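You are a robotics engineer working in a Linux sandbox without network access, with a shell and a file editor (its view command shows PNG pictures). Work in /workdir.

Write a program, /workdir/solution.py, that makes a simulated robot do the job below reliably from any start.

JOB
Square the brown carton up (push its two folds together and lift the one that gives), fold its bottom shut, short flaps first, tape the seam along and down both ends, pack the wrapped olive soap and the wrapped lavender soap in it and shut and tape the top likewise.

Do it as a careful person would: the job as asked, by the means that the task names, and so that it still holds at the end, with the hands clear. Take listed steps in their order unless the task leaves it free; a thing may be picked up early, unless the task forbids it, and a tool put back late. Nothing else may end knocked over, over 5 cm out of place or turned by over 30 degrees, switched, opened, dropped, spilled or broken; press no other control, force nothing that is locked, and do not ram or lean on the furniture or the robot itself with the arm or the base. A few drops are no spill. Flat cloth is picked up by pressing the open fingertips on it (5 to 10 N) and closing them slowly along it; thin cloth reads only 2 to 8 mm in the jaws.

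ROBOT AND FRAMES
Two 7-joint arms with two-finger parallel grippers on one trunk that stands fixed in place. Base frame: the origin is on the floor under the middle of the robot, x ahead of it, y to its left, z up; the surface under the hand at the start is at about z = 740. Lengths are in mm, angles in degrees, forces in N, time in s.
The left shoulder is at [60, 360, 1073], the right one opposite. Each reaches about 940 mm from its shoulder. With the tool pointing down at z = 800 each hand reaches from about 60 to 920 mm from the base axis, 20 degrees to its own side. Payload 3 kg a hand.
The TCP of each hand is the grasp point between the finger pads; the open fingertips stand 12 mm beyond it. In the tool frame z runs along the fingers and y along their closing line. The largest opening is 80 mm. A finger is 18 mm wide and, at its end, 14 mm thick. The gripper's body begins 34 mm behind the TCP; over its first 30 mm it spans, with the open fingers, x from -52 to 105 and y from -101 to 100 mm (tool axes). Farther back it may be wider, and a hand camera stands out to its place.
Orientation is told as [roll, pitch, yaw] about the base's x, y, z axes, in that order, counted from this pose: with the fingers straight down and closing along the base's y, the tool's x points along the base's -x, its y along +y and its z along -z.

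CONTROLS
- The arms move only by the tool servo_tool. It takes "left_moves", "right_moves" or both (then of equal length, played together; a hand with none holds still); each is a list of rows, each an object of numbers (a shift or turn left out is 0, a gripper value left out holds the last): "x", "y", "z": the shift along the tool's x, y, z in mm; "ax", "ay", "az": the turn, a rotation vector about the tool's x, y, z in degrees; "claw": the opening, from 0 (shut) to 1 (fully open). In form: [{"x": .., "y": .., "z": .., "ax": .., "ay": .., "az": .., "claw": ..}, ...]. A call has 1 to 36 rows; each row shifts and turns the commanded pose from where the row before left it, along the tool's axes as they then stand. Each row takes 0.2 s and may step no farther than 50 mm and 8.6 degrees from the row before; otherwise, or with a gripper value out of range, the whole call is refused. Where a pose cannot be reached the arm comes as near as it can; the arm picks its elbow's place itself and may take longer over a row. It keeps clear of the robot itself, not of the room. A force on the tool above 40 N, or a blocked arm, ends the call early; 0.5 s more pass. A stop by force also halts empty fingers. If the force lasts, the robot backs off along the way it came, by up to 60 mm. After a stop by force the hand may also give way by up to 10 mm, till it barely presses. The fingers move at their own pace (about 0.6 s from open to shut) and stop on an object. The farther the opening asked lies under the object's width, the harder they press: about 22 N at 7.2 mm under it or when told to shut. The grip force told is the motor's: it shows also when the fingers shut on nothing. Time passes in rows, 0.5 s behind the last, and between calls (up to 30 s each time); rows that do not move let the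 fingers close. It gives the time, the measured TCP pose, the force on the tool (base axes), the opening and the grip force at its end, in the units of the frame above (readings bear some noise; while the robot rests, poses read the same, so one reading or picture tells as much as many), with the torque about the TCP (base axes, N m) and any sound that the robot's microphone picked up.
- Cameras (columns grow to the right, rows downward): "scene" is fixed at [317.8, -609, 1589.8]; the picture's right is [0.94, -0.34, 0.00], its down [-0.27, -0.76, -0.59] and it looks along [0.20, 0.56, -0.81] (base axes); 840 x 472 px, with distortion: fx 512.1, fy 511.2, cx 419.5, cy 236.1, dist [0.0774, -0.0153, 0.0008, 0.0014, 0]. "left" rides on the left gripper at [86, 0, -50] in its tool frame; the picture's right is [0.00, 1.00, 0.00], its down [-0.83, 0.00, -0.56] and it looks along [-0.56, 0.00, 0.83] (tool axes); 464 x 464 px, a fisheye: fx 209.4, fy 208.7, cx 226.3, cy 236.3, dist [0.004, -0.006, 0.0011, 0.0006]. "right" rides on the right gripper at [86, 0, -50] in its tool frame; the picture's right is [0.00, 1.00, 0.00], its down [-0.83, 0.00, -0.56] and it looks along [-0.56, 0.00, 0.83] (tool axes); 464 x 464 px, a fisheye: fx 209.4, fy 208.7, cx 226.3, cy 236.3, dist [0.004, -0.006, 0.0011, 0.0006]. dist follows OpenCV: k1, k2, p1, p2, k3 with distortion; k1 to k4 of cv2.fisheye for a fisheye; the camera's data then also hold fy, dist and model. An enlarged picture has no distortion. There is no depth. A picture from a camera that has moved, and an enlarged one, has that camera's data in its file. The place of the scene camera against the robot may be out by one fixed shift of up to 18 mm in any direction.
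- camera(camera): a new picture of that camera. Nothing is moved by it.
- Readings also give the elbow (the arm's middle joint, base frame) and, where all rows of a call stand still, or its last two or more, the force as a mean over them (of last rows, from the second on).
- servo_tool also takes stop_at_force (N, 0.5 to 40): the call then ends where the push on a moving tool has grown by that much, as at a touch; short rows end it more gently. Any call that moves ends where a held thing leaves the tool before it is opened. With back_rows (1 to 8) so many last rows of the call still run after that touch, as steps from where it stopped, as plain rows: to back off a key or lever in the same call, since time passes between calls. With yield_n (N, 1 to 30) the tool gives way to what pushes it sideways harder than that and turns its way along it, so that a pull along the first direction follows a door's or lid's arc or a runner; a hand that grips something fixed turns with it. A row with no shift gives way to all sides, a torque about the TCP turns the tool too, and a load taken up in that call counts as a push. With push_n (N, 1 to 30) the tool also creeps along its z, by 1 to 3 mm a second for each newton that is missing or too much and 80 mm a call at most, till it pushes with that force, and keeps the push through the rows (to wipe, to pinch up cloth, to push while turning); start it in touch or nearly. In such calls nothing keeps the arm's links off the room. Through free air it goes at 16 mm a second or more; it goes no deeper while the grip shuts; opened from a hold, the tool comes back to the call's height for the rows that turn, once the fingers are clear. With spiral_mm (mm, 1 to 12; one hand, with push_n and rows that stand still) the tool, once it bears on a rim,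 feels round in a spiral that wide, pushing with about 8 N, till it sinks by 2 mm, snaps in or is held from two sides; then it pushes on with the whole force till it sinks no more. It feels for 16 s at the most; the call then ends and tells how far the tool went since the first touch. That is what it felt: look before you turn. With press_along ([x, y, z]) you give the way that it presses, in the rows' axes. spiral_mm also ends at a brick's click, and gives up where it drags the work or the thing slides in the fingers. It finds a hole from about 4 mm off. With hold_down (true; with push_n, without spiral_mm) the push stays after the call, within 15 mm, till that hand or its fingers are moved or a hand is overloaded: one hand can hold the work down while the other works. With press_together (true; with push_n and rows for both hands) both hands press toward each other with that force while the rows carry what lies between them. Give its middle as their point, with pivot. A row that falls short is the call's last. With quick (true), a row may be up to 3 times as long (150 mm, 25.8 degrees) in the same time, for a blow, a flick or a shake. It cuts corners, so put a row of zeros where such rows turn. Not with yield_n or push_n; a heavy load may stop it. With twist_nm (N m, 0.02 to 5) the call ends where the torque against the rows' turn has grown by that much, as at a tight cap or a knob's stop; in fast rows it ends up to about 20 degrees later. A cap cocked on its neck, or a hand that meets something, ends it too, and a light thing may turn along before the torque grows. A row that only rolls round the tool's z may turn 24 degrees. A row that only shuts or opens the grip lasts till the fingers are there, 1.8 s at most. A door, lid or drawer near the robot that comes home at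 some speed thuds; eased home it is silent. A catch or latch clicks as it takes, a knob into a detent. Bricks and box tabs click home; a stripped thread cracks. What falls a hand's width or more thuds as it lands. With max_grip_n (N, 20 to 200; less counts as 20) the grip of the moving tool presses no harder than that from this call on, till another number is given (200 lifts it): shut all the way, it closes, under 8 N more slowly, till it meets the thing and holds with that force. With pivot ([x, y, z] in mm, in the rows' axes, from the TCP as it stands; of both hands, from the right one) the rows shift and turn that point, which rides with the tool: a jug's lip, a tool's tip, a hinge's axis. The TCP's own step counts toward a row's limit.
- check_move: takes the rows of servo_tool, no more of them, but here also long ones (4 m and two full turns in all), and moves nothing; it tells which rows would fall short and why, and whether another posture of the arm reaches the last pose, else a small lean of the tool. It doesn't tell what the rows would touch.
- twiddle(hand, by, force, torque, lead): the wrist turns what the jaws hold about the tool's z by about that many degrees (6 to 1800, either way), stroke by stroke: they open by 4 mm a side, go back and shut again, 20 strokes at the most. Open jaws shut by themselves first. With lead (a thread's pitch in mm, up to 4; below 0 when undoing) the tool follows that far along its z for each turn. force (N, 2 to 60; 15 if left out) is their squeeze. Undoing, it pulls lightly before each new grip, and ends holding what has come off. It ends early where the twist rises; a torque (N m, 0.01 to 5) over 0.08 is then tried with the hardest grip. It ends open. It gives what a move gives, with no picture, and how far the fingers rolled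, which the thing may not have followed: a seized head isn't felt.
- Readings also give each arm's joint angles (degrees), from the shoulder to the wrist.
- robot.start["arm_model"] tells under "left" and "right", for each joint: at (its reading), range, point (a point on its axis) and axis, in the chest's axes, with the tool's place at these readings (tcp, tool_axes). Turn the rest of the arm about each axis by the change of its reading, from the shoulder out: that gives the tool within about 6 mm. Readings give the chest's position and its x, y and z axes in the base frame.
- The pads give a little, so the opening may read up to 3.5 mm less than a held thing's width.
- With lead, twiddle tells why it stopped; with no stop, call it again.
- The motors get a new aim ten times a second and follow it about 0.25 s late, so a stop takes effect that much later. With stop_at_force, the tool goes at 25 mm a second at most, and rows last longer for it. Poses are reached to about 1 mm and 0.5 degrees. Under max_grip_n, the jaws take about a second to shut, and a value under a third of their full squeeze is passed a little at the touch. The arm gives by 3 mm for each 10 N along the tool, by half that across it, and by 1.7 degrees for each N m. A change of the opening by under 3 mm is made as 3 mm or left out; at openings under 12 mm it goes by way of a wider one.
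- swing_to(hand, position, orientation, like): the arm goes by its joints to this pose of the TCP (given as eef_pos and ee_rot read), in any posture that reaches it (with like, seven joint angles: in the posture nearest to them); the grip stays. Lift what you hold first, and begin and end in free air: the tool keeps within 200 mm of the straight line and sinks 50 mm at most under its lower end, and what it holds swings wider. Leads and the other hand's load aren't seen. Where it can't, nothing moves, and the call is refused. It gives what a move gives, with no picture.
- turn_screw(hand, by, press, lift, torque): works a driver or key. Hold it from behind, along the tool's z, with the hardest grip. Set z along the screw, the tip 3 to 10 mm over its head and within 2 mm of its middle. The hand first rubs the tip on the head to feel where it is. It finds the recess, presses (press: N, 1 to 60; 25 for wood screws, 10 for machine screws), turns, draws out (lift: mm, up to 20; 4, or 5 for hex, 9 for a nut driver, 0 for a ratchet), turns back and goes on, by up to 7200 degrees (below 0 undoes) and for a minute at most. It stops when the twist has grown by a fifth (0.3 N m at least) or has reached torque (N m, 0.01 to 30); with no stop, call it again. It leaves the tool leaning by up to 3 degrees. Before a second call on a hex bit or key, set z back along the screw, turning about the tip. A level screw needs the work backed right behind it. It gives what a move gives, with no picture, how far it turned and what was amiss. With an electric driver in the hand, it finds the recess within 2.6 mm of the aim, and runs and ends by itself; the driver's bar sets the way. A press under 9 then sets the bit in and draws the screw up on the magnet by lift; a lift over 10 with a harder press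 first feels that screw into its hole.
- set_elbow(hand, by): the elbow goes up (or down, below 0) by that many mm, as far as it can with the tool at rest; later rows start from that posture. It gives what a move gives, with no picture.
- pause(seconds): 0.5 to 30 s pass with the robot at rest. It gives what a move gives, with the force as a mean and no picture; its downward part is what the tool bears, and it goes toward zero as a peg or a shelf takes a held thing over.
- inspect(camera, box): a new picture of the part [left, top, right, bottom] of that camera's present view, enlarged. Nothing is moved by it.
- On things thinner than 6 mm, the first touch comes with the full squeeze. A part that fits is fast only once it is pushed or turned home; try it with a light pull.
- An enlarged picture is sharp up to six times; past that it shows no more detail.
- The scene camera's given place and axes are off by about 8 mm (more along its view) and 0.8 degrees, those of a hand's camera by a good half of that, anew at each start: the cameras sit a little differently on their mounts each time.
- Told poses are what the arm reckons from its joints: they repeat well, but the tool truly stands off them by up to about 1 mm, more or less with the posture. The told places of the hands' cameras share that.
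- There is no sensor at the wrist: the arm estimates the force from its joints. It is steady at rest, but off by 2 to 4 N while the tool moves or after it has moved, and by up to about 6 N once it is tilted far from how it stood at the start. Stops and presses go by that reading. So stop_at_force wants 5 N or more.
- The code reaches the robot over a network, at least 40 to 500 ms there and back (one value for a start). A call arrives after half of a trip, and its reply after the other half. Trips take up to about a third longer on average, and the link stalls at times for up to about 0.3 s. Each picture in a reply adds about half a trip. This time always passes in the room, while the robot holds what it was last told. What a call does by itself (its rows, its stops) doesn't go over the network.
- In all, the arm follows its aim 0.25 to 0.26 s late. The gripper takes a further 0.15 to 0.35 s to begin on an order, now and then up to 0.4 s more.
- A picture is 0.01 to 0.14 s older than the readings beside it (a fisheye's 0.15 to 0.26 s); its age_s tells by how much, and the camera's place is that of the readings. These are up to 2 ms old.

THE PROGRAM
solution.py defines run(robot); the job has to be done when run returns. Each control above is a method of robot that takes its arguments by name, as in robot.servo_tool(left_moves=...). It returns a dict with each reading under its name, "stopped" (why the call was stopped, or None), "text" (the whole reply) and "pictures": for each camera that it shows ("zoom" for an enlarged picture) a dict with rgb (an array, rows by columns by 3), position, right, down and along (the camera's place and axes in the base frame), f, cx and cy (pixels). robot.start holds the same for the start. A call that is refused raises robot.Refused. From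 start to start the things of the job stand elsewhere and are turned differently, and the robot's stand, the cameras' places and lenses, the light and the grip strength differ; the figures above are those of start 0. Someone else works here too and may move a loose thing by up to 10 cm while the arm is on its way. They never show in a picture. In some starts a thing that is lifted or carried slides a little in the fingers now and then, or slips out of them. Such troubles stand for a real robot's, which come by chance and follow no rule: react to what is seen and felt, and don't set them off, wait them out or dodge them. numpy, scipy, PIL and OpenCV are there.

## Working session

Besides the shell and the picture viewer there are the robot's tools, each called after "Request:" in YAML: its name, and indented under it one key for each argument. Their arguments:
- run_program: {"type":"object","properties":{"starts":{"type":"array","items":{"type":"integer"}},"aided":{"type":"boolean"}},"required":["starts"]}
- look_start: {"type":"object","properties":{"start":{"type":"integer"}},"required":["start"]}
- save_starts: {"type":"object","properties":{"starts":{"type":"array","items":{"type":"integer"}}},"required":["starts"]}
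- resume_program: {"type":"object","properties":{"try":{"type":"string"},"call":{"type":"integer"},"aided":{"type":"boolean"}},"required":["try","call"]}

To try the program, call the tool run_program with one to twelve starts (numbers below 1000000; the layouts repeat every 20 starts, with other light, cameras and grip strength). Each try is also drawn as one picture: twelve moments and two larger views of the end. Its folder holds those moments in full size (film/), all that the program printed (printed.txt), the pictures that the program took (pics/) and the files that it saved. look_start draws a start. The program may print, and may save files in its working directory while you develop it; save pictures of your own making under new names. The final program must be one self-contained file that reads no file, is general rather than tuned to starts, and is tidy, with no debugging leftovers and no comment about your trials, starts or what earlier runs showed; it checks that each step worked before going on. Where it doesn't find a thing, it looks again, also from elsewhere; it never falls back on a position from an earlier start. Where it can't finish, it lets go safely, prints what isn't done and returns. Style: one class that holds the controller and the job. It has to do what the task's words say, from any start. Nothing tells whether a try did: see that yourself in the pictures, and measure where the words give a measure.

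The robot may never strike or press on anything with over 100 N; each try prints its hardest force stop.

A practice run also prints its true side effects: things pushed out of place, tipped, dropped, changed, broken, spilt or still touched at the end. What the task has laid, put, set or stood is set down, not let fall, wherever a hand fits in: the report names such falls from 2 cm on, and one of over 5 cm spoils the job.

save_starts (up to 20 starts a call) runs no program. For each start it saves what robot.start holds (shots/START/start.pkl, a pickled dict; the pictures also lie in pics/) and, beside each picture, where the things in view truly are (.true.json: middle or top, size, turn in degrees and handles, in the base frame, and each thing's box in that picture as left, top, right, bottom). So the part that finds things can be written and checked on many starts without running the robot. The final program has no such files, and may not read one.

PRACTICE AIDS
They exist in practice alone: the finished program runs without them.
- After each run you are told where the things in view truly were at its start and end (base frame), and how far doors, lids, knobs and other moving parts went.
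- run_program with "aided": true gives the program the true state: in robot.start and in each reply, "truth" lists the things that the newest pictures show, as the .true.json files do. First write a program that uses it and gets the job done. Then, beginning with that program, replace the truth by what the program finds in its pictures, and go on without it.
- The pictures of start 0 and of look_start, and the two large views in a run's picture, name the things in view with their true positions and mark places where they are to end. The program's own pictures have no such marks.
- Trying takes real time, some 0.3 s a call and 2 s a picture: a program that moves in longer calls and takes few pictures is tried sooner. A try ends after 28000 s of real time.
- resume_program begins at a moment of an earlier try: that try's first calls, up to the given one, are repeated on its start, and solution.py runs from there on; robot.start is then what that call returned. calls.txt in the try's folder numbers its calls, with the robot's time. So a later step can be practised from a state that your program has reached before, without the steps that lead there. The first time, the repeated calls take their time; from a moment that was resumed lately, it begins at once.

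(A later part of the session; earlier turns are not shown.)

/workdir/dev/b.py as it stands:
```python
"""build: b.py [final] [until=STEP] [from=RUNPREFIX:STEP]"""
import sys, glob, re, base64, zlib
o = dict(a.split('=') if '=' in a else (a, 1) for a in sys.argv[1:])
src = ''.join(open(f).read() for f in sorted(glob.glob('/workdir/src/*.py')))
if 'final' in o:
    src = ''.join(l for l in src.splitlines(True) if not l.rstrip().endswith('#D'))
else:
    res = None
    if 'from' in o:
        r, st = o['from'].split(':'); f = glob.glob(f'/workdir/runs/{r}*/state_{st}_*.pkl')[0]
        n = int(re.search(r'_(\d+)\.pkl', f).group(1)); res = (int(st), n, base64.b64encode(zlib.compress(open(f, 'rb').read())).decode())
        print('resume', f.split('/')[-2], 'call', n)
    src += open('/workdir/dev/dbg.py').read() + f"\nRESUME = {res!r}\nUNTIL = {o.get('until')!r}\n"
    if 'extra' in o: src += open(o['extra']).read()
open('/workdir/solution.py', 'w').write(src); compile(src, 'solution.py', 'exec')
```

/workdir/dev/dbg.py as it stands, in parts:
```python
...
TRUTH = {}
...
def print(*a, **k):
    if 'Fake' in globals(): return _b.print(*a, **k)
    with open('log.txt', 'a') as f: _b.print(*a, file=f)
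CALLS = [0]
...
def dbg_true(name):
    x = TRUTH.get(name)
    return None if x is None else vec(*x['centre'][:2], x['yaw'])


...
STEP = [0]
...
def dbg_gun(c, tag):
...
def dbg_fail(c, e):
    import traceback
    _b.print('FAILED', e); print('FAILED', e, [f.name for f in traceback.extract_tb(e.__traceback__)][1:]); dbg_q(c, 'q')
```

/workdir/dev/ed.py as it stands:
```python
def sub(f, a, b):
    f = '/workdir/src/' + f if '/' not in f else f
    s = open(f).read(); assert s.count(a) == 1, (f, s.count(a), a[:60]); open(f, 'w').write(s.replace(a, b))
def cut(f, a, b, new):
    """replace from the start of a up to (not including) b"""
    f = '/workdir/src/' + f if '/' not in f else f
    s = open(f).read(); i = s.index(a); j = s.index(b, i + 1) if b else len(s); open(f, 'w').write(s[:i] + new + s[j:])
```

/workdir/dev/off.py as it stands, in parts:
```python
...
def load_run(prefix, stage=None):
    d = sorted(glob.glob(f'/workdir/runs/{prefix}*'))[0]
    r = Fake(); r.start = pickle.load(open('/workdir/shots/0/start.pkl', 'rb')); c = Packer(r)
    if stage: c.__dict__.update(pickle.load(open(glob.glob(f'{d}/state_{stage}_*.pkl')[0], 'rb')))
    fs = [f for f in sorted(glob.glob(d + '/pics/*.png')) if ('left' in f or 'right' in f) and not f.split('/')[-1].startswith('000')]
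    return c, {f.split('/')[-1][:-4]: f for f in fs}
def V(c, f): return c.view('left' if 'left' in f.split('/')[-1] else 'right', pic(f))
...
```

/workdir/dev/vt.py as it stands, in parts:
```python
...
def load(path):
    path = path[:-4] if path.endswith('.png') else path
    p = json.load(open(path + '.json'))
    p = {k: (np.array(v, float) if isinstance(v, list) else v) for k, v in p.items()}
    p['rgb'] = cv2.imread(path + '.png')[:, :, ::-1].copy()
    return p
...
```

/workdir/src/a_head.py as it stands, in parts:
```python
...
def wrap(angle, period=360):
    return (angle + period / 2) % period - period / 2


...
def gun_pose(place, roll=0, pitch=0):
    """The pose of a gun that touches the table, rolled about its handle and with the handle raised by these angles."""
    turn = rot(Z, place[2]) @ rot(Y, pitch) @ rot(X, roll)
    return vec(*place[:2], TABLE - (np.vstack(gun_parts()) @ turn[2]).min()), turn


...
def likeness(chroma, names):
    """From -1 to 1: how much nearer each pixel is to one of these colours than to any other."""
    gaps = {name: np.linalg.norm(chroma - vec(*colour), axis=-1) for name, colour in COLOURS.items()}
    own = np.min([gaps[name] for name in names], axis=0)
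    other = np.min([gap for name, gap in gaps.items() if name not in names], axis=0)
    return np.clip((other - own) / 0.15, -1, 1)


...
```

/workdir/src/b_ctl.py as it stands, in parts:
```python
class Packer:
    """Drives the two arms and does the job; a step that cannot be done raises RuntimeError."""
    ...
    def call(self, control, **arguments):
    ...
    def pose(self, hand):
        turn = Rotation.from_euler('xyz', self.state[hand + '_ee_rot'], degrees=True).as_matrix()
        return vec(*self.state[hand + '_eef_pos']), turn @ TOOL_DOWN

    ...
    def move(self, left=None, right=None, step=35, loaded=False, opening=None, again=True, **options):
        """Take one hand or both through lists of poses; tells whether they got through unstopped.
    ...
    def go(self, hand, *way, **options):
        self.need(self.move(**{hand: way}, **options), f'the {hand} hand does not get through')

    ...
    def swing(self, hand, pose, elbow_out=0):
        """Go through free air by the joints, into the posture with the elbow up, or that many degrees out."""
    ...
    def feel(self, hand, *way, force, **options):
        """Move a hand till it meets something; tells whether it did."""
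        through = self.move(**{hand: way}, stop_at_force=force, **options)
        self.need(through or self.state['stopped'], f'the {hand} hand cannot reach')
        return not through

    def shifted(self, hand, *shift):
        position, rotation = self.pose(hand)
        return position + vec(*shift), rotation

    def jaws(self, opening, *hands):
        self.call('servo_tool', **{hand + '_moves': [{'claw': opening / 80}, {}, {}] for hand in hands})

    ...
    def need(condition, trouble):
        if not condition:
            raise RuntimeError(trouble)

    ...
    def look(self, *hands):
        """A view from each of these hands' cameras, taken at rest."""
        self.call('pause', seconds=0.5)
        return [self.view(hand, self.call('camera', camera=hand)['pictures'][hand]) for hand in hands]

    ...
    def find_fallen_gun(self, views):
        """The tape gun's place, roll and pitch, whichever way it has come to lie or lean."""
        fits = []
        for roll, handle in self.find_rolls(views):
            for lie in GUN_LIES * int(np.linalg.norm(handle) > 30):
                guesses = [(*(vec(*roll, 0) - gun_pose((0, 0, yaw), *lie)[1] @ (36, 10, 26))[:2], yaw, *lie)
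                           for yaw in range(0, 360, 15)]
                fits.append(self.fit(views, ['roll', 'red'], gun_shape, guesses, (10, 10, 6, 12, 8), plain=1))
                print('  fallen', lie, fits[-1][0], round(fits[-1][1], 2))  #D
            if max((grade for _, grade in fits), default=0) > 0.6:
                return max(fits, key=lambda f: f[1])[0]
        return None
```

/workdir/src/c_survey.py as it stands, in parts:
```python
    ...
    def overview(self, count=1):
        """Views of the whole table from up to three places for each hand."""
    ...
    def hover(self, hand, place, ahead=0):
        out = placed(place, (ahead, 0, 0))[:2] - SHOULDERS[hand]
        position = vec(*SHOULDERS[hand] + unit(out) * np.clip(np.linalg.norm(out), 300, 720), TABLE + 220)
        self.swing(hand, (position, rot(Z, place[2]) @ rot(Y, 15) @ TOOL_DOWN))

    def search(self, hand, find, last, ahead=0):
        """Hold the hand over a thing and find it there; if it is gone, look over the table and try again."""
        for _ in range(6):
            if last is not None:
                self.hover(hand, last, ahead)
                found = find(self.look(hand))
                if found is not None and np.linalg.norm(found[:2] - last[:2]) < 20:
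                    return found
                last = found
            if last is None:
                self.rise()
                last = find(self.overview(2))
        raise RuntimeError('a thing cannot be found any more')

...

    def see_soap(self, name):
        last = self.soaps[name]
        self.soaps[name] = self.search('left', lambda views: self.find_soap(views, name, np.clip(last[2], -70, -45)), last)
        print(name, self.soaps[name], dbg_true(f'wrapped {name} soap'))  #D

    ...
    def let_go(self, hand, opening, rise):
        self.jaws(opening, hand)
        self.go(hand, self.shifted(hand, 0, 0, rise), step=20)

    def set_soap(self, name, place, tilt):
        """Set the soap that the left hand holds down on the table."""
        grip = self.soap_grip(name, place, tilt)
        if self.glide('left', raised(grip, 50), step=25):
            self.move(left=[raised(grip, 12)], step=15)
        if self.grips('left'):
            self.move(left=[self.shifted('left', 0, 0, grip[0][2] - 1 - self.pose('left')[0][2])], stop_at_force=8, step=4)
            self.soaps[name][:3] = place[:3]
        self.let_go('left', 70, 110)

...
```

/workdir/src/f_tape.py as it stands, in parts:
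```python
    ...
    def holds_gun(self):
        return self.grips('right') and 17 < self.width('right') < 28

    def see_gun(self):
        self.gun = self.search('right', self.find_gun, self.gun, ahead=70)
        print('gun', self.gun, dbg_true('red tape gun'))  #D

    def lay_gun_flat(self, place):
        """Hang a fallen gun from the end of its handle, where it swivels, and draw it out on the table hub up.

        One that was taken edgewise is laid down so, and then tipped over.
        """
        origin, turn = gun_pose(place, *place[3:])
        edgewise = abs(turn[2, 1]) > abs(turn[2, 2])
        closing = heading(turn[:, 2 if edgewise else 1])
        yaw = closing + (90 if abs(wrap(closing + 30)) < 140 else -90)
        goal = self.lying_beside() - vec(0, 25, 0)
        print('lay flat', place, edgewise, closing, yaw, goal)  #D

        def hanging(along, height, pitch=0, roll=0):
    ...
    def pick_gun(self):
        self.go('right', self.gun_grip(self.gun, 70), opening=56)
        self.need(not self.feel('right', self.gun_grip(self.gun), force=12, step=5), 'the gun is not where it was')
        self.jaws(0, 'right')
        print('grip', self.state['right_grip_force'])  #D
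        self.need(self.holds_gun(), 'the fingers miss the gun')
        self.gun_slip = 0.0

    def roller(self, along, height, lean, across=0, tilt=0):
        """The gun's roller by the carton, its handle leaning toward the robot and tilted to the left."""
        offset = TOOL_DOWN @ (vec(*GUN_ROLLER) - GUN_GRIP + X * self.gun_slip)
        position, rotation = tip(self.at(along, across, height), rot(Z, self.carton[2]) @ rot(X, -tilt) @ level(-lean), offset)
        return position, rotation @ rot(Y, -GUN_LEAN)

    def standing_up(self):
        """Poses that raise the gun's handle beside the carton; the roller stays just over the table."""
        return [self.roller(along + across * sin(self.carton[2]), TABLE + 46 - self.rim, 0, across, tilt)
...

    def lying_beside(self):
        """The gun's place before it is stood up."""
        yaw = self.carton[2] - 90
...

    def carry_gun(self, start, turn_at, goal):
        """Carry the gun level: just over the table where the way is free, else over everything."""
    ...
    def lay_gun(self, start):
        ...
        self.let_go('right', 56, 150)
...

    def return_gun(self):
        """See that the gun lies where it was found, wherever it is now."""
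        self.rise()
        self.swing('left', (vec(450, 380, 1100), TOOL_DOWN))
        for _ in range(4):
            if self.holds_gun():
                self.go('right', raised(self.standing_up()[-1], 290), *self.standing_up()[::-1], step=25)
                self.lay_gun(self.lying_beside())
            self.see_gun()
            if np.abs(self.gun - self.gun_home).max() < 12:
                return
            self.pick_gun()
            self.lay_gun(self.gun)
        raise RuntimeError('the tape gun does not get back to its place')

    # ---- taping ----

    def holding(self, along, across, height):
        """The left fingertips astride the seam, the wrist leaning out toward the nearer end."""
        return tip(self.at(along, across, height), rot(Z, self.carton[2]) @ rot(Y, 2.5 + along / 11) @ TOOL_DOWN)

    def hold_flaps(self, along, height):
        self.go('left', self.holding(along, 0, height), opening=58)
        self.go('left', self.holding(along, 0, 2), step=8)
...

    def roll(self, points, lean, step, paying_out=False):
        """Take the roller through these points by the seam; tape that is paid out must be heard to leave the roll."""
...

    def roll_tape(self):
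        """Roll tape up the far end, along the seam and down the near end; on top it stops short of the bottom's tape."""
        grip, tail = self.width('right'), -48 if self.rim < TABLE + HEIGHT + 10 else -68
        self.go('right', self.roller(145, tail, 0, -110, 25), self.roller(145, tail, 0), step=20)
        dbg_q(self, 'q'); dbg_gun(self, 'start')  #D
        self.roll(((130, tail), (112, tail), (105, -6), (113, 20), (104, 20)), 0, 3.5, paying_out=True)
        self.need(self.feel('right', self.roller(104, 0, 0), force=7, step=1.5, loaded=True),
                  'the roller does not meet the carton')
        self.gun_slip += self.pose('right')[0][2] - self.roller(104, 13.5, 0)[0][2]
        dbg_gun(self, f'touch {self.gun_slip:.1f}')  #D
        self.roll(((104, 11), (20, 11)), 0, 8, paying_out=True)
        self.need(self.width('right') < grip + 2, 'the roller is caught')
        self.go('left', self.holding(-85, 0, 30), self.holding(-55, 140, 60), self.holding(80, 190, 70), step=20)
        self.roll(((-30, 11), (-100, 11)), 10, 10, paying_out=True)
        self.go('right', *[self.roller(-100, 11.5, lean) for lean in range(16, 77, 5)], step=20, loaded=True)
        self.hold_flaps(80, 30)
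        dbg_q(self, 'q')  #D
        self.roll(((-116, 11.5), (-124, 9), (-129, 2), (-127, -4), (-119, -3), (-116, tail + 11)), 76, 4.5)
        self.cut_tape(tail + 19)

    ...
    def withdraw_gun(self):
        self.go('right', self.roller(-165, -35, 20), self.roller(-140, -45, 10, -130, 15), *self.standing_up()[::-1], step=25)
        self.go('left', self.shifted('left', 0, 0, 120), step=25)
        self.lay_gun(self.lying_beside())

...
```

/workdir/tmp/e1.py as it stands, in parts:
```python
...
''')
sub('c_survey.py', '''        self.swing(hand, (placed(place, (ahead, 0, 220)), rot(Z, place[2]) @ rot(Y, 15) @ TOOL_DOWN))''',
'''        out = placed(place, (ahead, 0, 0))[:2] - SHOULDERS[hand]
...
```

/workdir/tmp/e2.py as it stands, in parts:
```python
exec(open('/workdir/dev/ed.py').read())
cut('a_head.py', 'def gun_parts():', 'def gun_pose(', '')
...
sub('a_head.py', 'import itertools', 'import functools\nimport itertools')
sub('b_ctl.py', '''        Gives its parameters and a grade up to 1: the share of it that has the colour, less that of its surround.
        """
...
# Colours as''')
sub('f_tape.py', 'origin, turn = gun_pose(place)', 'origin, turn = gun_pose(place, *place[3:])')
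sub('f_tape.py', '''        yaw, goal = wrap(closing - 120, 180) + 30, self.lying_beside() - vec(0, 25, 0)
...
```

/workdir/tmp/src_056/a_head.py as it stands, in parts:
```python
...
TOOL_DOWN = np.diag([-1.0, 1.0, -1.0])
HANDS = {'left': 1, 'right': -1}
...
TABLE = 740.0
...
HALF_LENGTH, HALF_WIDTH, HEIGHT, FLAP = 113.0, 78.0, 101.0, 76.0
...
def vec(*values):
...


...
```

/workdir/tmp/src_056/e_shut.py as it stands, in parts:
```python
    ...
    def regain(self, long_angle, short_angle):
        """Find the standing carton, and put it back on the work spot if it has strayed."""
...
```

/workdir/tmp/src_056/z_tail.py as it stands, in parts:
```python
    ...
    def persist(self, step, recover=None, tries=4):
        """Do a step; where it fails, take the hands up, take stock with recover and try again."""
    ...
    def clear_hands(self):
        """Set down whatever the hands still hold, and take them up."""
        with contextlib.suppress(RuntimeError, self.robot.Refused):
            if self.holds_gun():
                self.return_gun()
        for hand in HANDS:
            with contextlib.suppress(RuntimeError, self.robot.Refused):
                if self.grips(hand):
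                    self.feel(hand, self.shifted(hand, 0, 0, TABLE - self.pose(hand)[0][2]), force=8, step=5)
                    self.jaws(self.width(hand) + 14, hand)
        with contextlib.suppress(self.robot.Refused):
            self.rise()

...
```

View /workdir/tmp/a.jpg

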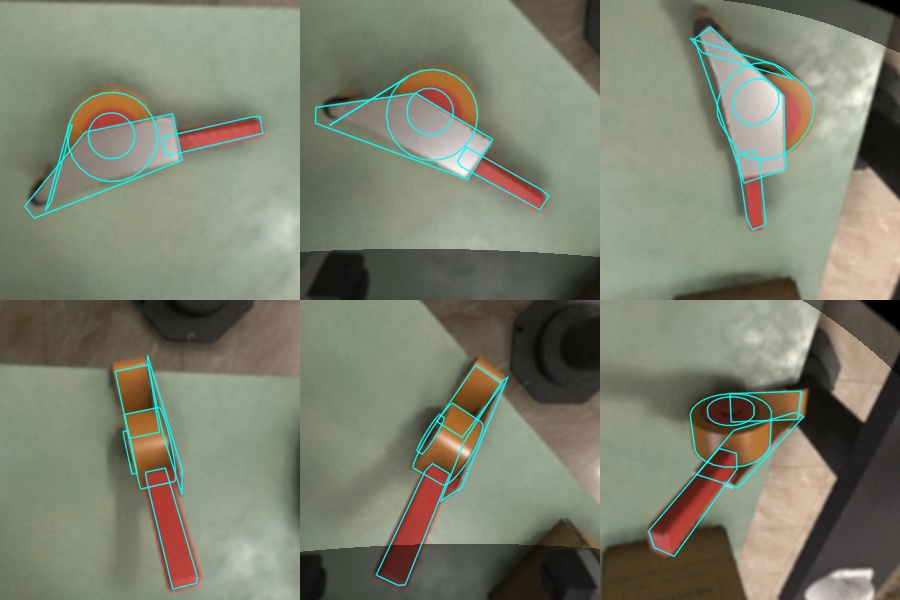

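```bash
cd /workdir; cat > tmp/e3.py <<'E'
exec(open('/workdir/dev/ed.py').read())
sub('b_ctl.py', 'default=0) > 0.6:', 'default=0) > 0.55:')
cut('c_survey.py', '    def search(', '    def see_soap(', '''    def search(self, hand, find, last, ahead=0, retrieve=None):
        """Hold the hand over a thing and find it there; if it is gone, look over the table and try again."""
        for _ in range(6):
            if last is not None:
                self.hover(hand, last, ahead)
                found = find(self.look(hand))
                if found is not None and np.linalg.norm(found[:2] - last[:2]) < 20:
                    return found
                last = found
            if last is None:
                self.rise()
                last = (retrieve or find)(self.overview(3))
        raise RuntimeError('a thing cannot be found any more')

    def rise(self):
        """Take the hands straight up, but not the one with the gun; the left one first lets go of a flap."""
        if 1.5 < self.width('left') < 10:
            self.jaws(40, 'left')
        hands = ['left'] if self.holds_gun() else HANDS
        self.move(*([self.shifted(hand, 0, 0, max(1, 1060 - self.pose(hand)[0][2]))] for hand in hands), step=25)

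    def park_left(self):
        self.swing('left', (vec(450, 380, 1100), TOOL_DOWN))

''')
sub('c_survey.py', '''    def set_soap(''', '''    def put_down(self, hand):
        """Lower what a hand holds onto whatever is under it, and let go."""
        self.move(**{hand: [self.shifted(hand, 0, 0, TABLE + 15 - self.pose(hand)[0][2])]}, stop_at_force=8, step=5)
        self.let_go(hand, min(self.width(hand) + 20, 80), 100)

    def set_soap(''')
cut('f_tape.py', '    def see_gun(self):', '    def lay_gun_flat(', '''    def see_gun(self):
        self.gun = self.search('right', self.find_gun, self.gun, ahead=70, retrieve=self.retrieve_gun)
        print('gun', self.gun, dbg_true('red tape gun'))  #D

    def retrieve_gun(self, views):
        """Find a gun that has fallen, and see that it lies ready to be taken; gives its place then."""
        place = self.find_fallen_gun([view for view in views if view['hand'] == 'right'])
        print('fallen', place, TRUTH.get('red tape gun', {}).get('centre'))  #D
        if place is None:
            return None
        self.park_left()
        if gun_pose(place, *place[3:])[1][2, 2] > 0.97 and -100 < wrap(place[2]) < 110:
            return vec(*place[:2], wrap(place[2]))
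        return self.lay_gun_flat(place)

''')
sub('f_tape.py', '''    def roller(self,''', '''    def handle_gap(self):
        """How far the gun's handle is from the camera of the hand that holds it, going by how wide it looks."""
        view, = self.look('right')
        handle = (view['grey'] < 12) | (likeness(view['chroma'], ['red']) > 0)
        width = np.sum(handle[100:160, 55:405].mean(0) > 0.7)
        print('seat', width, round(11 / math.tan(max(width, 1) / 2 / view['focal'][0]), 1))  #D
        return 11 / math.tan(max(width, 1) / 2 / view['focal'][0])

    def roller(self,''')
cut('f_tape.py', '    def return_gun(self):', '    # ---- taping', '''    def return_gun(self):
        """See that the gun lies where it was found, wherever it is now."""
        self.rise()
        self.park_left()
        for _ in range(4):
            position, rotation = self.pose('right')
            if self.holds_gun() and rotation[2, 2] < -0.9:
                self.put_down('right')
            elif self.holds_gun():
                self.go('right', (vec(*position[:2], self.rim + 240), rotation), self.roller(0, 50, 0, -180, 20),
                        *self.standing_up()[::-1], step=25)
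                self.lay_gun(self.lying_beside())
            self.see_gun()
            if np.abs(self.gun - self.gun_home).max() < 12:
                return
            self.pick_gun()
            self.lay_gun(self.gun)
        raise RuntimeError('the tape gun does not get back to its place')

''')
cut('f_tape.py', '    def roll_tape(self):', "        self.need(self.feel('right', self.roller(104", '''    def roll_tape(self, tail):
        """Roll tape up the far end from this height, along the seam and down the near end.

        The roller bears on the far end through the grip, so a weak grip has to be driven farther against it.
        """
        grip, more = self.width('right'), np.interp(self.state['right_grip_force'], (20, 36), (16, 0))
        self.roll(((130, tail), (112, tail), (105 - more, -6), (113, 20), (104, 20)), 0, 3.5, paying_out=True)
''')
cut('f_tape.py', '''        self.see_gun()
        self.pick_gun()
        self.carry_gun(self.gun, self.gun''', "        self.go('left', self.shifted('left', 0, 0, 120), step=25)", '''        self.see_gun()
        self.need(self.pose('left')[0][2] < self.rim + 30, 'the flaps are not held down')
        self.pick_gun()
        seat = self.handle_gap()
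        self.carry_gun(self.gun, self.gun, self.lying_beside())
        # The tape on top must stop short of the bottom's.
        tail = -48 if self.rim < TABLE + HEIGHT + 10 else -68
        self.go('right', *self.standing_up(), self.roller(145, tail, 0, -110, 25), self.roller(145, tail, 0), step=22)
        dbg_gun(self, 'start')  #D
        self.need(self.handle_gap() < seat + 6, 'the gun has slid in the fingers')
        self.roll_tape(tail)

    def withdraw_gun(self):
        self.go('right', self.roller(-165, -15, 20), self.roller(-130, -10, 10, -165, 18), *self.standing_up()[::-1], step=25)
''')
cut('z_tail.py', '''        for hand in HANDS:
            with''', '''        with contextlib.suppress(self.robot.Refused):''', '''        for hand in filter(self.grips, HANDS):
            with contextlib.suppress(RuntimeError, self.robot.Refused):
                self.put_down(hand)
''')
E
python3 tmp/e3.py; cat > tmp/t10.py <<'E'
exec(open('/workdir/dev/off.py').read())
for run, st in (('055_start11', 1), ('055_start6', 1), ('055_start9', 1), ('055_start14', 1), ('057_start35', '056_start35'), ('059_start36', '056_start36')):
    c, P = load_run(run); c.__dict__.update(pickle.load(open(glob.glob(f'runs/{run if st == 1 else st}/state_1_*.pkl')[0], 'rb')))
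    out = []
    for k, f in P.items():
        if 'right' not in k: continue
        v = V(c, f); h = (v['grey'] < 12) | (likeness(v['chroma'], ['red']) > 0); w = np.sum(h[100:160, 55:405].mean(0) > 0.7)
        if w > 60: out.append(f"{11 / math.tan(w / 2 / v['focal'][0]):.0f}")
    print(run, ' '.join(out))
E
python3 tmp/t10.py; grep -h -E 'in-hand' runs/055_start6/log.txt | sed -E 's/.*in-hand//; s/FR.*//' | tr -s ' ' | head -10
```

```text
055_start11 16 16 16 16 16 16 16 16 17 17 16 16 16 16 16 16 16 19 19
055_start6 16 17 16 16 16 16 17 20 20
055_start9 16 16 16 16 16 16 16 17 17 17 16 16 16 16 16 16 16 18 18
055_start14 17 17 18 18 18 18 19 20 20 20 17 17 17 17 17 17 17 19 19
057_start35 45 45 21 21
059_start36 17 17 18 18 18
 [1.1 1.7 2.5] turn 0.6 pitch 0.9 
 [-1.1 9.1 2. ] turn 2.9 pitch 0.8 
 [-0.7 1.3 1.5] turn 0.4 pitch 0.7 
 [-0.3 -0.1 1.3] turn 0.0 pitch 0.8 
 [-0. -0.5 -0.2] turn -0.1 pitch 0.3 
 [-0.4 1.9 2. ] turn 0.5 pitch 0.9 
 [ 2.7 -10.7 -5.8] turn -3.4 pitch -1.4 
 [ 3.7 -16.3 -5.9] turn -5.4 pitch -1.5 
 [ 3.8 -17.5 -6.9] turn -5.6 pitch -1.8 
```

```bash
cd /workdir; sed -i 's/seat + 6/seat + 9/' src/f_tape.py; cat > tmp/x_drop.py <<'E'


_work = Packer.work
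def _w(c):
    _work(c)
    if STEP[0] < 5: return
    k = int(c.gun_home[0] * 7 + c.gun_home[1] * 3) % 6
    for n in range(3):
        at = (1.0, 1.5, 2.0, 2.5, 3.0, 3.7)[(k + 2 * n + (n == 2)) % 6]
        print('== DROP at', at, CALLS[0])
        try:
            c.go('right', c.shifted('right', 0, -200, 0)); c.swing('left', c.holding(-85, 0, 140), elbow_out=20); c.hold_flaps(-85, 70)
            c.see_gun(); c.pick_gun(); c.carry_gun(c.gun, c.gun, c.lying_beside())
            way = [*c.standing_up(), c.roller(145, -68, 0, -110, 25), c.roller(145, -68, 0)]
            i, f = int(at), at % 1; a, b = way[i], way[i + 1]
            c.go('right', *way[:i + 1], (a[0] + f * (b[0] - a[0]), a[1] @ Rotation.from_rotvec(f * Rotation.from_matrix(a[1].T @ b[1]).as_rotvec()).as_matrix()), step=22)
            c.jaws(80, 'right'); c.go('right', (c.pose('right')[0] - 40 * c.pose('right')[1][:, 2], c.pose('right')[1])); c.jaws(0, 'right')
            c.call('inspect', camera='scene', box=[100, 20, 700, 420])
            c.rise(); c.persist(c.return_gun, tries=2); c.regain(90, 90)
            print('RECOVERED', CALLS[0])
        except RuntimeError as e:
            dbg_fail(c, e); break
Packer.work = _w
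E
python3 dev/b.py until=5 extra=tmp/x_drop.py
```

```text
(no output)
```

Request:
run_program:
  starts: [21,6,0,13,35]
  aided: true

```text
start 21: the program ran to its end; ended at 525 s after 283 calls; force stops 0; side effects: none; picture: runs/062_start21/film.png
truly, at the start (base frame, mm): brown carton middle [647.0, -207.0, 742.0], turned 110.0 degrees; wrapped olive soap middle [586.0, 151.0, 760.0], turned 123.0 degrees; brown carton inside top [689.0, -192.0, 818.0], turned 110.0 degrees; wrapped lavender soap middle [733.0, 171.0, 760.0], turned 41.0 degrees; brown carton left top flap middle [579.0, -269.0, 748.0], turned to 0.0 degrees (shut 90.0, open 0.0); brown carton front top flap middle [564.0, -238.0, 742.0], turned to 0.0 degrees (shut 90.0, open 0.0); brown carton left wall middle [659.0, -240.0, 748.0], turned to 2.0 degrees (shut 90.0, open 0.0); brown carton back top flap middle [513.0, -97.0, 751.0], turned to 0.0 degrees (shut 90.0, open 0.0); brown carton left bottom flap middle [739.0, -212.0, 748.0], turned to 0.0 degrees (shut 90.0, open 0.0); red tape gun middle [689.0, -536.0, 769.0], turned 10.0 degrees; brown carton front bottom flap middle [731.0, -177.0, 742.0], turned to 0.0 degrees (shut 90.0, open 0.0); brown carton back wall middle [596.0, -66.0, 751.0], turned to 178.0 degrees (shut 90.0, open 0.0); brown carton right top flap middle [504.0, -62.0, 744.0], turned to -0.0 degrees (shut 90.0, open 0.0); brown carton right wall middle [584.0, -33.0, 744.0], turned to 2.0 degrees (shut 90.0, open 0.0); brown carton back bottom flap middle [680.0, -36.0, 751.0], turned to 0.0 degrees (shut 90.0, open 0.0)
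truly, at the end (base frame, mm): brown carton middle [566.0, 34.0, 866.0], turned 8.0 degrees; wrapped olive soap middle [546.0, 451.0, 760.0], turned 180.0 degrees; brown carton inside top [555.0, 109.0, 911.0], turned 8.0 degrees; wrapped lavender soap middle [678.0, 361.0, 760.0], turned -180.0 degrees; red tape gun middle [816.0, -591.0, 767.0], turned -124.0 degrees; brown carton back bottom flap middle [556.0, 149.0, 917.0], turned to 90.3 degrees (shut 90.0, open 0.0); brown carton back wall middle [550.0, 186.0, 866.0], turned to 92.6 degrees (shut 90.0, open 0.0); leaflet middle [1005.0, -227.0, 873.0], turned -87.0 degrees; brown carton left bottom flap middle [485.0, 98.0, 913.0], turned to 90.0 degrees (shut 90.0, open 0.0); brown carton right bottom flap middle [631.0, 122.0, 913.0], turned to 90.0 degrees (shut 90.0, open 0.0); brown carton left wall middle [447.0, 94.0, 866.0], turned to 87.4 degrees (shut 90.0, open 0.0); brown carton front bottom flap middle [560.0, 71.0, 917.0], turned to 90.3 degrees (shut 90.0, open 0.0); brown carton back top flap middle [550.0, 186.0, 778.0], turned to 0.2 degrees (shut 90.0, open 0.0); brown carton right wall middle [669.0, 126.0, 866.0], turned to 87.4 degrees (shut 90.0, open 0.0); brown carton left top flap middle [447.0, 94.0, 782.0], turned to 0.2 degrees (shut 90.0, open 0.0)
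truly, parts that move: brown carton left top flap turns from 90 (shut) to 0 (open) degrees: 0 at the start, 0 to 0.3 on the way, 0.2 at the end; brown carton front top flap turns from 90 (shut) to 0 (open) degrees: 0 at the start, 0 to 2.2 on the way, 1.3 at the end; brown carton left wall turns from 90 (shut) to 0 (open) degrees: 2 at the start, 2 to 134.9 on the way, 87.4 at the end; brown carton back top flap turns from 90 (shut) to 0 (open) degrees: 0 at the start, -0.6 to 1.1 on the way, 0.2 at the end; brown carton left bottom flap turns from 90 (shut) to 0 (open) degrees: 0 at the start, 0 to 168 on the way, 90 at the end; brown carton front bottom flap turns from 90 (shut) to 0 (open) degrees: 0 at the start, -81.9 to 90.3 on the way, 90.3 at the end; brown carton back wall turns from 90 (shut) to 0 (open) degrees: 178 at the start, 45.1 to 178 on the way, 92.6 at the end; brown carton right top flap turns from 90 (shut) to 0 (open) degrees: -0 at the start, -0.1 to -0 on the way, 0 at the end
FAILED the right hand does not get through

start 6: the program ran to its end; ended at 698 s after 373 calls; force stops 0; side effects: none; picture: runs/062_start6/film.png
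truly, at the start (base frame, mm): brown carton middle [649.0, -23.0, 742.0], turned -90.0 degrees; wrapped olive soap middle [513.0, 224.0, 760.0], turned -121.0 degrees; brown carton inside top [604.0, -23.0, 818.0], turned -90.0 degrees; wrapped lavender soap middle [751.0, 186.0, 760.0], turned 110.0 degrees; brown carton back wall middle [649.0, -173.0, 751.0], turned to 178.0 degrees (shut 90.0, open 0.0); brown carton back top flap middle [738.0, -173.0, 751.0], turned to 0.0 degrees (shut 90.0, open 0.0); brown carton right wall middle [649.0, -209.0, 744.0], turned to 2.0 degrees (shut 90.0, open 0.0); brown carton right top flap middle [734.0, -208.0, 744.0], turned to -0.0 degrees (shut 90.0, open 0.0); brown carton back bottom flap middle [560.0, -173.0, 751.0], turned to 0.0 degrees (shut 90.0, open 0.0); brown carton right bottom flap middle [564.0, -209.0, 744.0], turned to -0.0 degrees (shut 90.0, open 0.0); brown carton front top flap middle [738.0, -23.0, 742.0], turned to 0.0 degrees (shut 90.0, open 0.0); brown carton left wall middle [649.0, 12.0, 748.0], turned to 2.0 degrees (shut 90.0, open 0.0); brown carton left top flap middle [734.0, 12.0, 748.0], turned to 0.0 degrees (shut 90.0, open 0.0); brown carton front bottom flap middle [560.0, -24.0, 742.0], turned to 0.0 degrees (shut 90.0, open 0.0); brown carton left bottom flap middle [564.0, 12.0, 748.0], turned to 0.0 degrees (shut 90.0, open 0.0); red tape gun middle [689.0, -486.0, 769.0], turned 10.0 degrees
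truly, at the end (base frame, mm): brown carton middle [582.0, 37.0, 866.0], turned 11.0 degrees; wrapped olive soap middle [514.0, 450.0, 760.0], turned 0.0 degrees; brown carton inside top [567.0, 113.0, 911.0], turned 11.0 degrees; wrapped lavender soap middle [678.0, 360.0, 760.0], turned 179.0 degrees; brown carton right bottom flap middle [643.0, 129.0, 913.0], turned to 90.0 degrees (shut 90.0, open 0.0); brown carton back bottom flap middle [567.0, 152.0, 917.0], turned to 90.3 degrees (shut 90.0, open 0.0); brown carton front bottom flap middle [575.0, 75.0, 917.0], turned to 90.3 degrees (shut 90.0, open 0.0); brown carton right wall middle [680.0, 135.0, 866.0], turned to 87.4 degrees (shut 90.0, open 0.0); brown carton left bottom flap middle [499.0, 98.0, 913.0], turned to 90.0 degrees (shut 90.0, open 0.0); brown carton back wall middle [559.0, 190.0, 866.0], turned to 92.6 degrees (shut 90.0, open 0.0); brown carton left wall middle [461.0, 93.0, 866.0], turned to 87.4 degrees (shut 90.0, open 0.0); brown carton right top flap middle [681.0, 134.0, 781.0], turned to 0.0 degrees (shut 90.0, open 0.0); brown carton back top flap middle [560.0, 184.0, 778.0], turned to 7.6 degrees (shut 90.0, open 0.0); brown carton front top flap middle [582.0, 38.0, 778.0], turned to 1.1 degrees (shut 90.0, open 0.0); brown carton left top flap middle [461.0, 92.0, 781.0], turned to 0.0 degrees (shut 90.0, open 0.0)
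truly, parts that move: brown carton back wall turns from 90 (shut) to 0 (open) degrees: 178 at the start, 45 to 178 on the way, 92.6 at the end; brown carton back top flap turns from 90 (shut) to 0 (open) degrees: 0 at the start, -0.1 to 18.7 on the way, 7.6 at the end; brown carton right wall turns from 90 (shut) to 0 (open) degrees: 2 at the start, 2 to 135 on the way, 87.4 at the end; brown carton right top flap turns from 90 (shut) to 0 (open) degrees: -0 at the start, -0 to -0 on the way, 0 at the end; brown carton back bottom flap turns from 90 (shut) to 0 (open) degrees: 0 at the start, -81 to 90.3 on the way, 90.3 at the end; brown carton right bottom flap turns from 90 (shut) to 0 (open) degrees: -0 at the start, -0 to 168.6 on the way, 90 at the end; brown carton front top flap turns from 90 (shut) to 0 (open) degrees: 0 at the start, 0 to 1.9 on the way, 1.1 at the end; brown carton left wall turns from 90 (shut) to 0 (open) degrees: 2 at the start, 2 to 135 on the way, 87.4 at the end
FAILED the right hand does not get through

start 0: the program ran to its end; ended at 1647 s after 834 calls; force stops 0; side effects: none; picture: runs/062_start0/film.png
truly, at the start (base frame, mm): brown carton middle [425.0, -111.0, 742.0], turned -85.0 degrees; wrapped olive soap middle [424.0, 80.0, 760.0], turned 91.0 degrees; brown carton inside top [381.0, -115.0, 818.0], turned -85.0 degrees; wrapped lavender soap middle [569.0, 51.0, 760.0], turned -17.0 degrees; brown carton back top flap middle [528.0, -252.0, 751.0], turned to 0.0 degrees (shut 90.0, open 0.0); brown carton right top flap middle [527.0, -287.0, 744.0], turned to -0.0 degrees (shut 90.0, open 0.0); brown carton back wall middle [439.0, -260.0, 751.0], turned to 178.0 degrees (shut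 90.0, open 0.0); brown carton right wall middle [442.0, -295.0, 744.0], turned to 2.0 degrees (shut 90.0, open 0.0); brown carton front top flap middle [514.0, -102.0, 742.0], turned to 0.0 degrees (shut 90.0, open 0.0); brown carton left top flap middle [507.0, -68.0, 748.0], turned to 0.0 degrees (shut 90.0, open 0.0); brown carton back bottom flap middle [351.0, -268.0, 751.0], turned to 0.0 degrees (shut 90.0, open 0.0); brown carton left wall middle [422.0, -76.0, 748.0], turned to 2.0 degrees (shut 90.0, open 0.0); brown carton right bottom flap middle [358.0, -303.0, 744.0], turned to -0.0 degrees (shut 90.0, open 0.0); brown carton front bottom flap middle [337.0, -119.0, 742.0], turned to 0.0 degrees (shut 90.0, open 0.0); brown carton left bottom flap middle [338.0, -83.0, 748.0], turned to 0.0 degrees (shut 90.0, open 0.0); leaflet middle [916.0, -199.0, 873.0], turned -92.0 degrees
truly, at the end (base frame, mm): brown carton middle [556.0, 40.0, 866.0], turned 9.0 degrees; wrapped olive soap middle [426.0, 310.0, 760.0], turned 90.0 degrees; brown carton inside top [544.0, 116.0, 911.0], turned 9.0 degrees; wrapped lavender soap middle [667.0, 361.0, 760.0], turned 0.0 degrees; brown carton back bottom flap middle [544.0, 155.0, 917.0], turned to 90.3 degrees (shut 90.0, open 0.0); brown carton right bottom flap middle [620.0, 130.0, 913.0], turned to 90.0 degrees (shut 90.0, open 0.0); brown carton back wall middle [538.0, 193.0, 866.0], turned to 92.6 degrees (shut 90.0, open 0.0); brown carton front bottom flap middle [550.0, 78.0, 917.0], turned to 90.3 degrees (shut 90.0, open 0.0); brown carton right wall middle [658.0, 134.0, 866.0], turned to 87.4 degrees (shut 90.0, open 0.0); brown carton left wall middle [437.0, 99.0, 866.0], turned to 87.4 degrees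 (shut 90.0, open 0.0); brown carton back top flap middle [538.0, 193.0, 778.0], turned to 0.6 degrees (shut 90.0, open 0.0); brown carton right top flap middle [658.0, 134.0, 782.0], turned to -0.0 degrees (shut 90.0, open 0.0); brown carton front top flap middle [556.0, 41.0, 778.0], turned to 1.5 degrees (shut 90.0, open 0.0); brown carton left top flap middle [437.0, 99.0, 782.0], turned to 0.0 degrees (shut 90.0, open 0.0); leaflet middle [916.0, -199.0, 873.0], turned -92.0 degrees; red tape gun middle [340.0, -369.0, 767.0], turned -67.0 degrees
truly, parts that move: brown carton back top flap turns from 90 (shut) to 0 (open) degrees: 0 at the start, -0.2 to 2.1 on the way, 0.6 at the end; brown carton right top flap turns from 90 (shut) to 0 (open) degrees: -0 at the start, -0 to -0 on the way, -0 at the end; brown carton back wall turns from 90 (shut) to 0 (open) degrees: 178 at the start, 45 to 178 on the way, 92.6 at the end; brown carton right wall turns from 90 (shut) to 0 (open) degrees: 2 at the start, 2 to 135 on the way, 87.4 at the end; brown carton front top flap turns from 90 (shut) to 0 (open) degrees: 0 at the start, 0 to 2.5 on the way, 1.5 at the end; brown carton left top flap turns from 90 (shut) to 0 (open) degrees: 0 at the start, 0 to 0 on the way, 0 at the end; brown carton back bottom flap turns from 90 (shut) to 0 (open) degrees: 0 at the start, -82.4 to 90.3 on the way, 90.3 at the end; brown carton left wall turns from 90 (shut) to 0 (open) degrees: 2 at the start, 2 to 135 on the way, 87.4 at the end
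FAILED a thing cannot be found any more

start 13: the program ran to its end; ended at 596 s after 327 calls; force stops 0; side effects: none; picture: runs/062_start13/film.png
truly, at the start (base frame, mm): brown carton middle [653.0, -86.0, 742.0], turned -80.0 degrees; wrapped olive soap middle [493.0, 187.0, 760.0], turned -162.0 degrees; brown carton inside top [609.0, -93.0, 818.0], turned -80.0 degrees; wrapped lavender soap middle [734.0, 190.0, 760.0], turned 34.0 degrees; brown carton back bottom flap middle [591.0, -249.0, 751.0], turned to 0.0 degrees (shut 90.0, open 0.0); brown carton front bottom flap middle [565.0, -101.0, 742.0], turned to 0.0 degrees (shut 90.0, open 0.0); brown carton left bottom flap middle [563.0, -66.0, 748.0], turned to 0.0 degrees (shut 90.0, open 0.0); brown carton back wall middle [679.0, -233.0, 751.0], turned to 178.0 degrees (shut 90.0, open 0.0); brown carton left wall middle [647.0, -51.0, 748.0], turned to 2.0 degrees (shut 90.0, open 0.0); brown carton right bottom flap middle [601.0, -283.0, 744.0], turned to -0.0 degrees (shut 90.0, open 0.0); brown carton right wall middle [685.0, -268.0, 744.0], turned to 2.0 degrees (shut 90.0, open 0.0); brown carton back top flap middle [766.0, -218.0, 751.0], turned to 0.0 degrees (shut 90.0, open 0.0); brown carton front top flap middle [740.0, -70.0, 742.0], turned to 0.0 degrees (shut 90.0, open 0.0); brown carton left top flap middle [730.0, -36.0, 748.0], turned to 0.0 degrees (shut 90.0, open 0.0); brown carton right top flap middle [768.0, -253.0, 744.0], turned to -0.0 degrees (shut 90.0, open 0.0); red tape gun middle [639.0, -486.0, 769.0], turned 10.0 degrees
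truly, at the end (base frame, mm): brown carton middle [559.0, 30.0, 866.0], turned 11.0 degrees; wrapped olive soap middle [665.0, 359.0, 760.0], turned 180.0 degrees; brown carton inside top [544.0, 106.0, 911.0], turned 11.0 degrees; wrapped lavender soap middle [668.0, 460.0, 760.0], turned -180.0 degrees; brown carton right bottom flap middle [618.0, 121.0, 913.0], turned to 90.0 degrees (shut 90.0, open 0.0); brown carton back bottom flap middle [541.0, 145.0, 917.0], turned to 90.3 degrees (shut 90.0, open 0.0); brown carton front bottom flap middle [551.0, 68.0, 917.0], turned to 90.3 degrees (shut 90.0, open 0.0); brown carton right wall middle [656.0, 128.0, 866.0], turned to 88.2 degrees (shut 90.0, open 0.0); brown carton back wall middle [534.0, 182.0, 866.0], turned to 91.8 degrees (shut 90.0, open 0.0); brown carton left bottom flap middle [474.0, 91.0, 913.0], turned to 90.0 degrees (shut 90.0, open 0.0); brown carton right top flap middle [656.0, 127.0, 782.0], turned to -0.0 degrees (shut 90.0, open 0.0); brown carton left wall middle [436.0, 85.0, 866.0], turned to 88.2 degrees (shut 90.0, open 0.0); brown carton back top flap middle [534.0, 182.0, 778.0], turned to -0.2 degrees (shut 90.0, open 0.0); brown carton front top flap middle [559.0, 31.0, 778.0], turned to 1.4 degrees (shut 90.0, open 0.0); brown carton left top flap middle [436.0, 85.0, 782.0], turned to 0.0 degrees (shut 90.0, open 0.0); red tape gun middle [770.0, -88.0, 767.0], turned -129.0 degrees
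truly, parts that move: brown carton back bottom flap turns from 90 (shut) to 0 (open) degrees: 0 at the start, -81.9 to 90.3 on the way, 90.3 at the end; brown carton front bottom flap turns from 90 (shut) to 0 (open) degrees: 0 at the start, -82.7 to 90.3 on the way, 90.3 at the end; brown carton left bottom flap turns from 90 (shut) to 0 (open) degrees: 0 at the start, 0 to 169 on the way, 90 at the end; brown carton back wall turns from 90 (shut) to 0 (open) degrees: 178 at the start, 45 to 178 on the way, 91.8 at the end; brown carton left wall turns from 90 (shut) to 0 (open) degrees: 2 at the start, 2 to 135 on the way, 88.2 at the end; brown carton right bottom flap turns from 90 (shut) to 0 (open) degrees: -0 at the start, -0 to 164.5 on the way, 90 at the end; brown carton right wall turns from 90 (shut) to 0 (open) degrees: 2 at the start, 2 to 135 on the way, 88.2 at the end; brown carton back top flap turns from 90 (shut) to 0 (open) degrees: 0 at the start, -0.7 to 1.6 on the way, -0.2 at the end
FAILED the right hand does not get through

start 35: the program ran to its end; ended at 688 s after 314 calls; force stops 0; side effects: none; picture: runs/062_start35/film.png
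truly, at the start (base frame, mm): wrapped olive soap middle [453.0, 1.0, 760.0], turned 64.0 degrees; brown carton inside top [440.0, -230.0, 818.0], turned -100.0 degrees; wrapped lavender soap middle [626.0, 79.0, 760.0], turned 110.0 degrees; brown carton back wall middle [457.0, -386.0, 751.0], turned to 178.0 degrees (shut 90.0, open 0.0); brown carton back bottom flap middle [369.0, -370.0, 751.0], turned to 0.0 degrees (shut 90.0, open 0.0); brown carton right wall middle [450.0, -421.0, 744.0], turned to 2.0 degrees (shut 90.0, open 0.0); brown carton back top flap middle [544.0, -402.0, 751.0], turned to 0.0 degrees (shut 90.0, open 0.0); brown carton right bottom flap middle [367.0, -405.0, 744.0], turned to -0.0 degrees (shut 90.0, open 0.0); brown carton right top flap middle [534.0, -436.0, 744.0], turned to -0.0 degrees (shut 90.0, open 0.0); brown carton left wall middle [490.0, -204.0, 748.0], turned to 2.0 degrees (shut 90.0, open 0.0); brown carton front bottom flap middle [397.0, -222.0, 742.0], turned to 0.0 degrees (shut 90.0, open 0.0); brown carton front top flap middle [571.0, -255.0, 742.0], turned to 0.0 degrees (shut 90.0, open 0.0); brown carton left bottom flap middle [407.0, -189.0, 748.0], turned to 0.0 degrees (shut 90.0, open 0.0); brown carton left top flap middle [574.0, -219.0, 748.0], turned to 0.0 degrees (shut 90.0, open 0.0); red tape gun middle [589.0, -586.0, 769.0], turned 10.0 degrees
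truly, at the end (base frame, mm): brown carton middle [522.0, 50.0, 866.0], turned 17.0 degrees; wrapped olive soap middle [622.0, 380.0, 760.0], turned -180.0 degrees; brown carton inside top [500.0, 124.0, 911.0], turned 17.0 degrees; wrapped lavender soap middle [726.0, 280.0, 760.0], turned -180.0 degrees; brown carton front bottom flap middle [511.0, 87.0, 917.0], turned to 90.3 degrees (shut 90.0, open 0.0); brown carton right bottom flap middle [573.0, 148.0, 913.0], turned to 90.2 degrees (shut 90.0, open 0.0); red tape gun middle [683.0, -118.0, 827.0], turned -65.0 degrees; brown carton right wall middle [610.0, 157.0, 866.0], turned to 87.4 degrees (shut 90.0, open 0.0); brown carton front top flap middle [522.0, 51.0, 778.0], turned to 0.9 degrees (shut 90.0, open 0.0); brown carton left bottom flap middle [433.0, 102.0, 913.0], turned to 90.0 degrees (shut 90.0, open 0.0); brown carton back bottom flap middle [495.0, 163.0, 917.0], turned to 90.3 degrees (shut 90.0, open 0.0); brown carton right top flap middle [610.0, 157.0, 782.0], turned to 0.0 degrees (shut 90.0, open 0.0); brown carton left wall middle [396.0, 93.0, 866.0], turned to 87.4 degrees (shut 90.0, open 0.0); brown carton back wall middle [484.0, 199.0, 866.0], turned to 92.6 degrees (shut 90.0, open 0.0); brown carton left top flap middle [396.0, 93.0, 782.0], turned to -0.0 degrees (shut 90.0, open 0.0); leaflet middle [857.0, -130.0, 873.0], turned -84.0 degrees
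truly, parts that move: brown carton back wall turns from 90 (shut) to 0 (open) degrees: 178 at the start, 45 to 178 on the way, 92.6 at the end; brown carton back bottom flap turns from 90 (shut) to 0 (open) degrees: 0 at the start, -81.3 to 90.3 on the way, 90.3 at the end; brown carton right wall turns from 90 (shut) to 0 (open) degrees: 2 at the start, 2 to 135 on the way, 87.4 at the end; brown carton back top flap turns from 90 (shut) to 0 (open) degrees: 0 at the start, -0.4 to 0.9 on the way, 0.5 at the end; brown carton right bottom flap turns from 90 (shut) to 0 (open) degrees: -0 at the start, -0 to 169.4 on the way, 90.2 at the end; brown carton right top flap turns from 90 (shut) to 0 (open) degrees: -0 at the start, -0 to -0 on the way, 0 at the end; brown carton left wall turns from 90 (shut) to 0 (open) degrees: 2 at the start, 2 to 135 on the way, 87.4 at the end; brown carton front bottom flap turns from 90 (shut) to 0 (open) degrees: 0 at the start, -81.6 to 90.3 on the way, 90.3 at the end
FAILED the fingers miss the fallen gun
```

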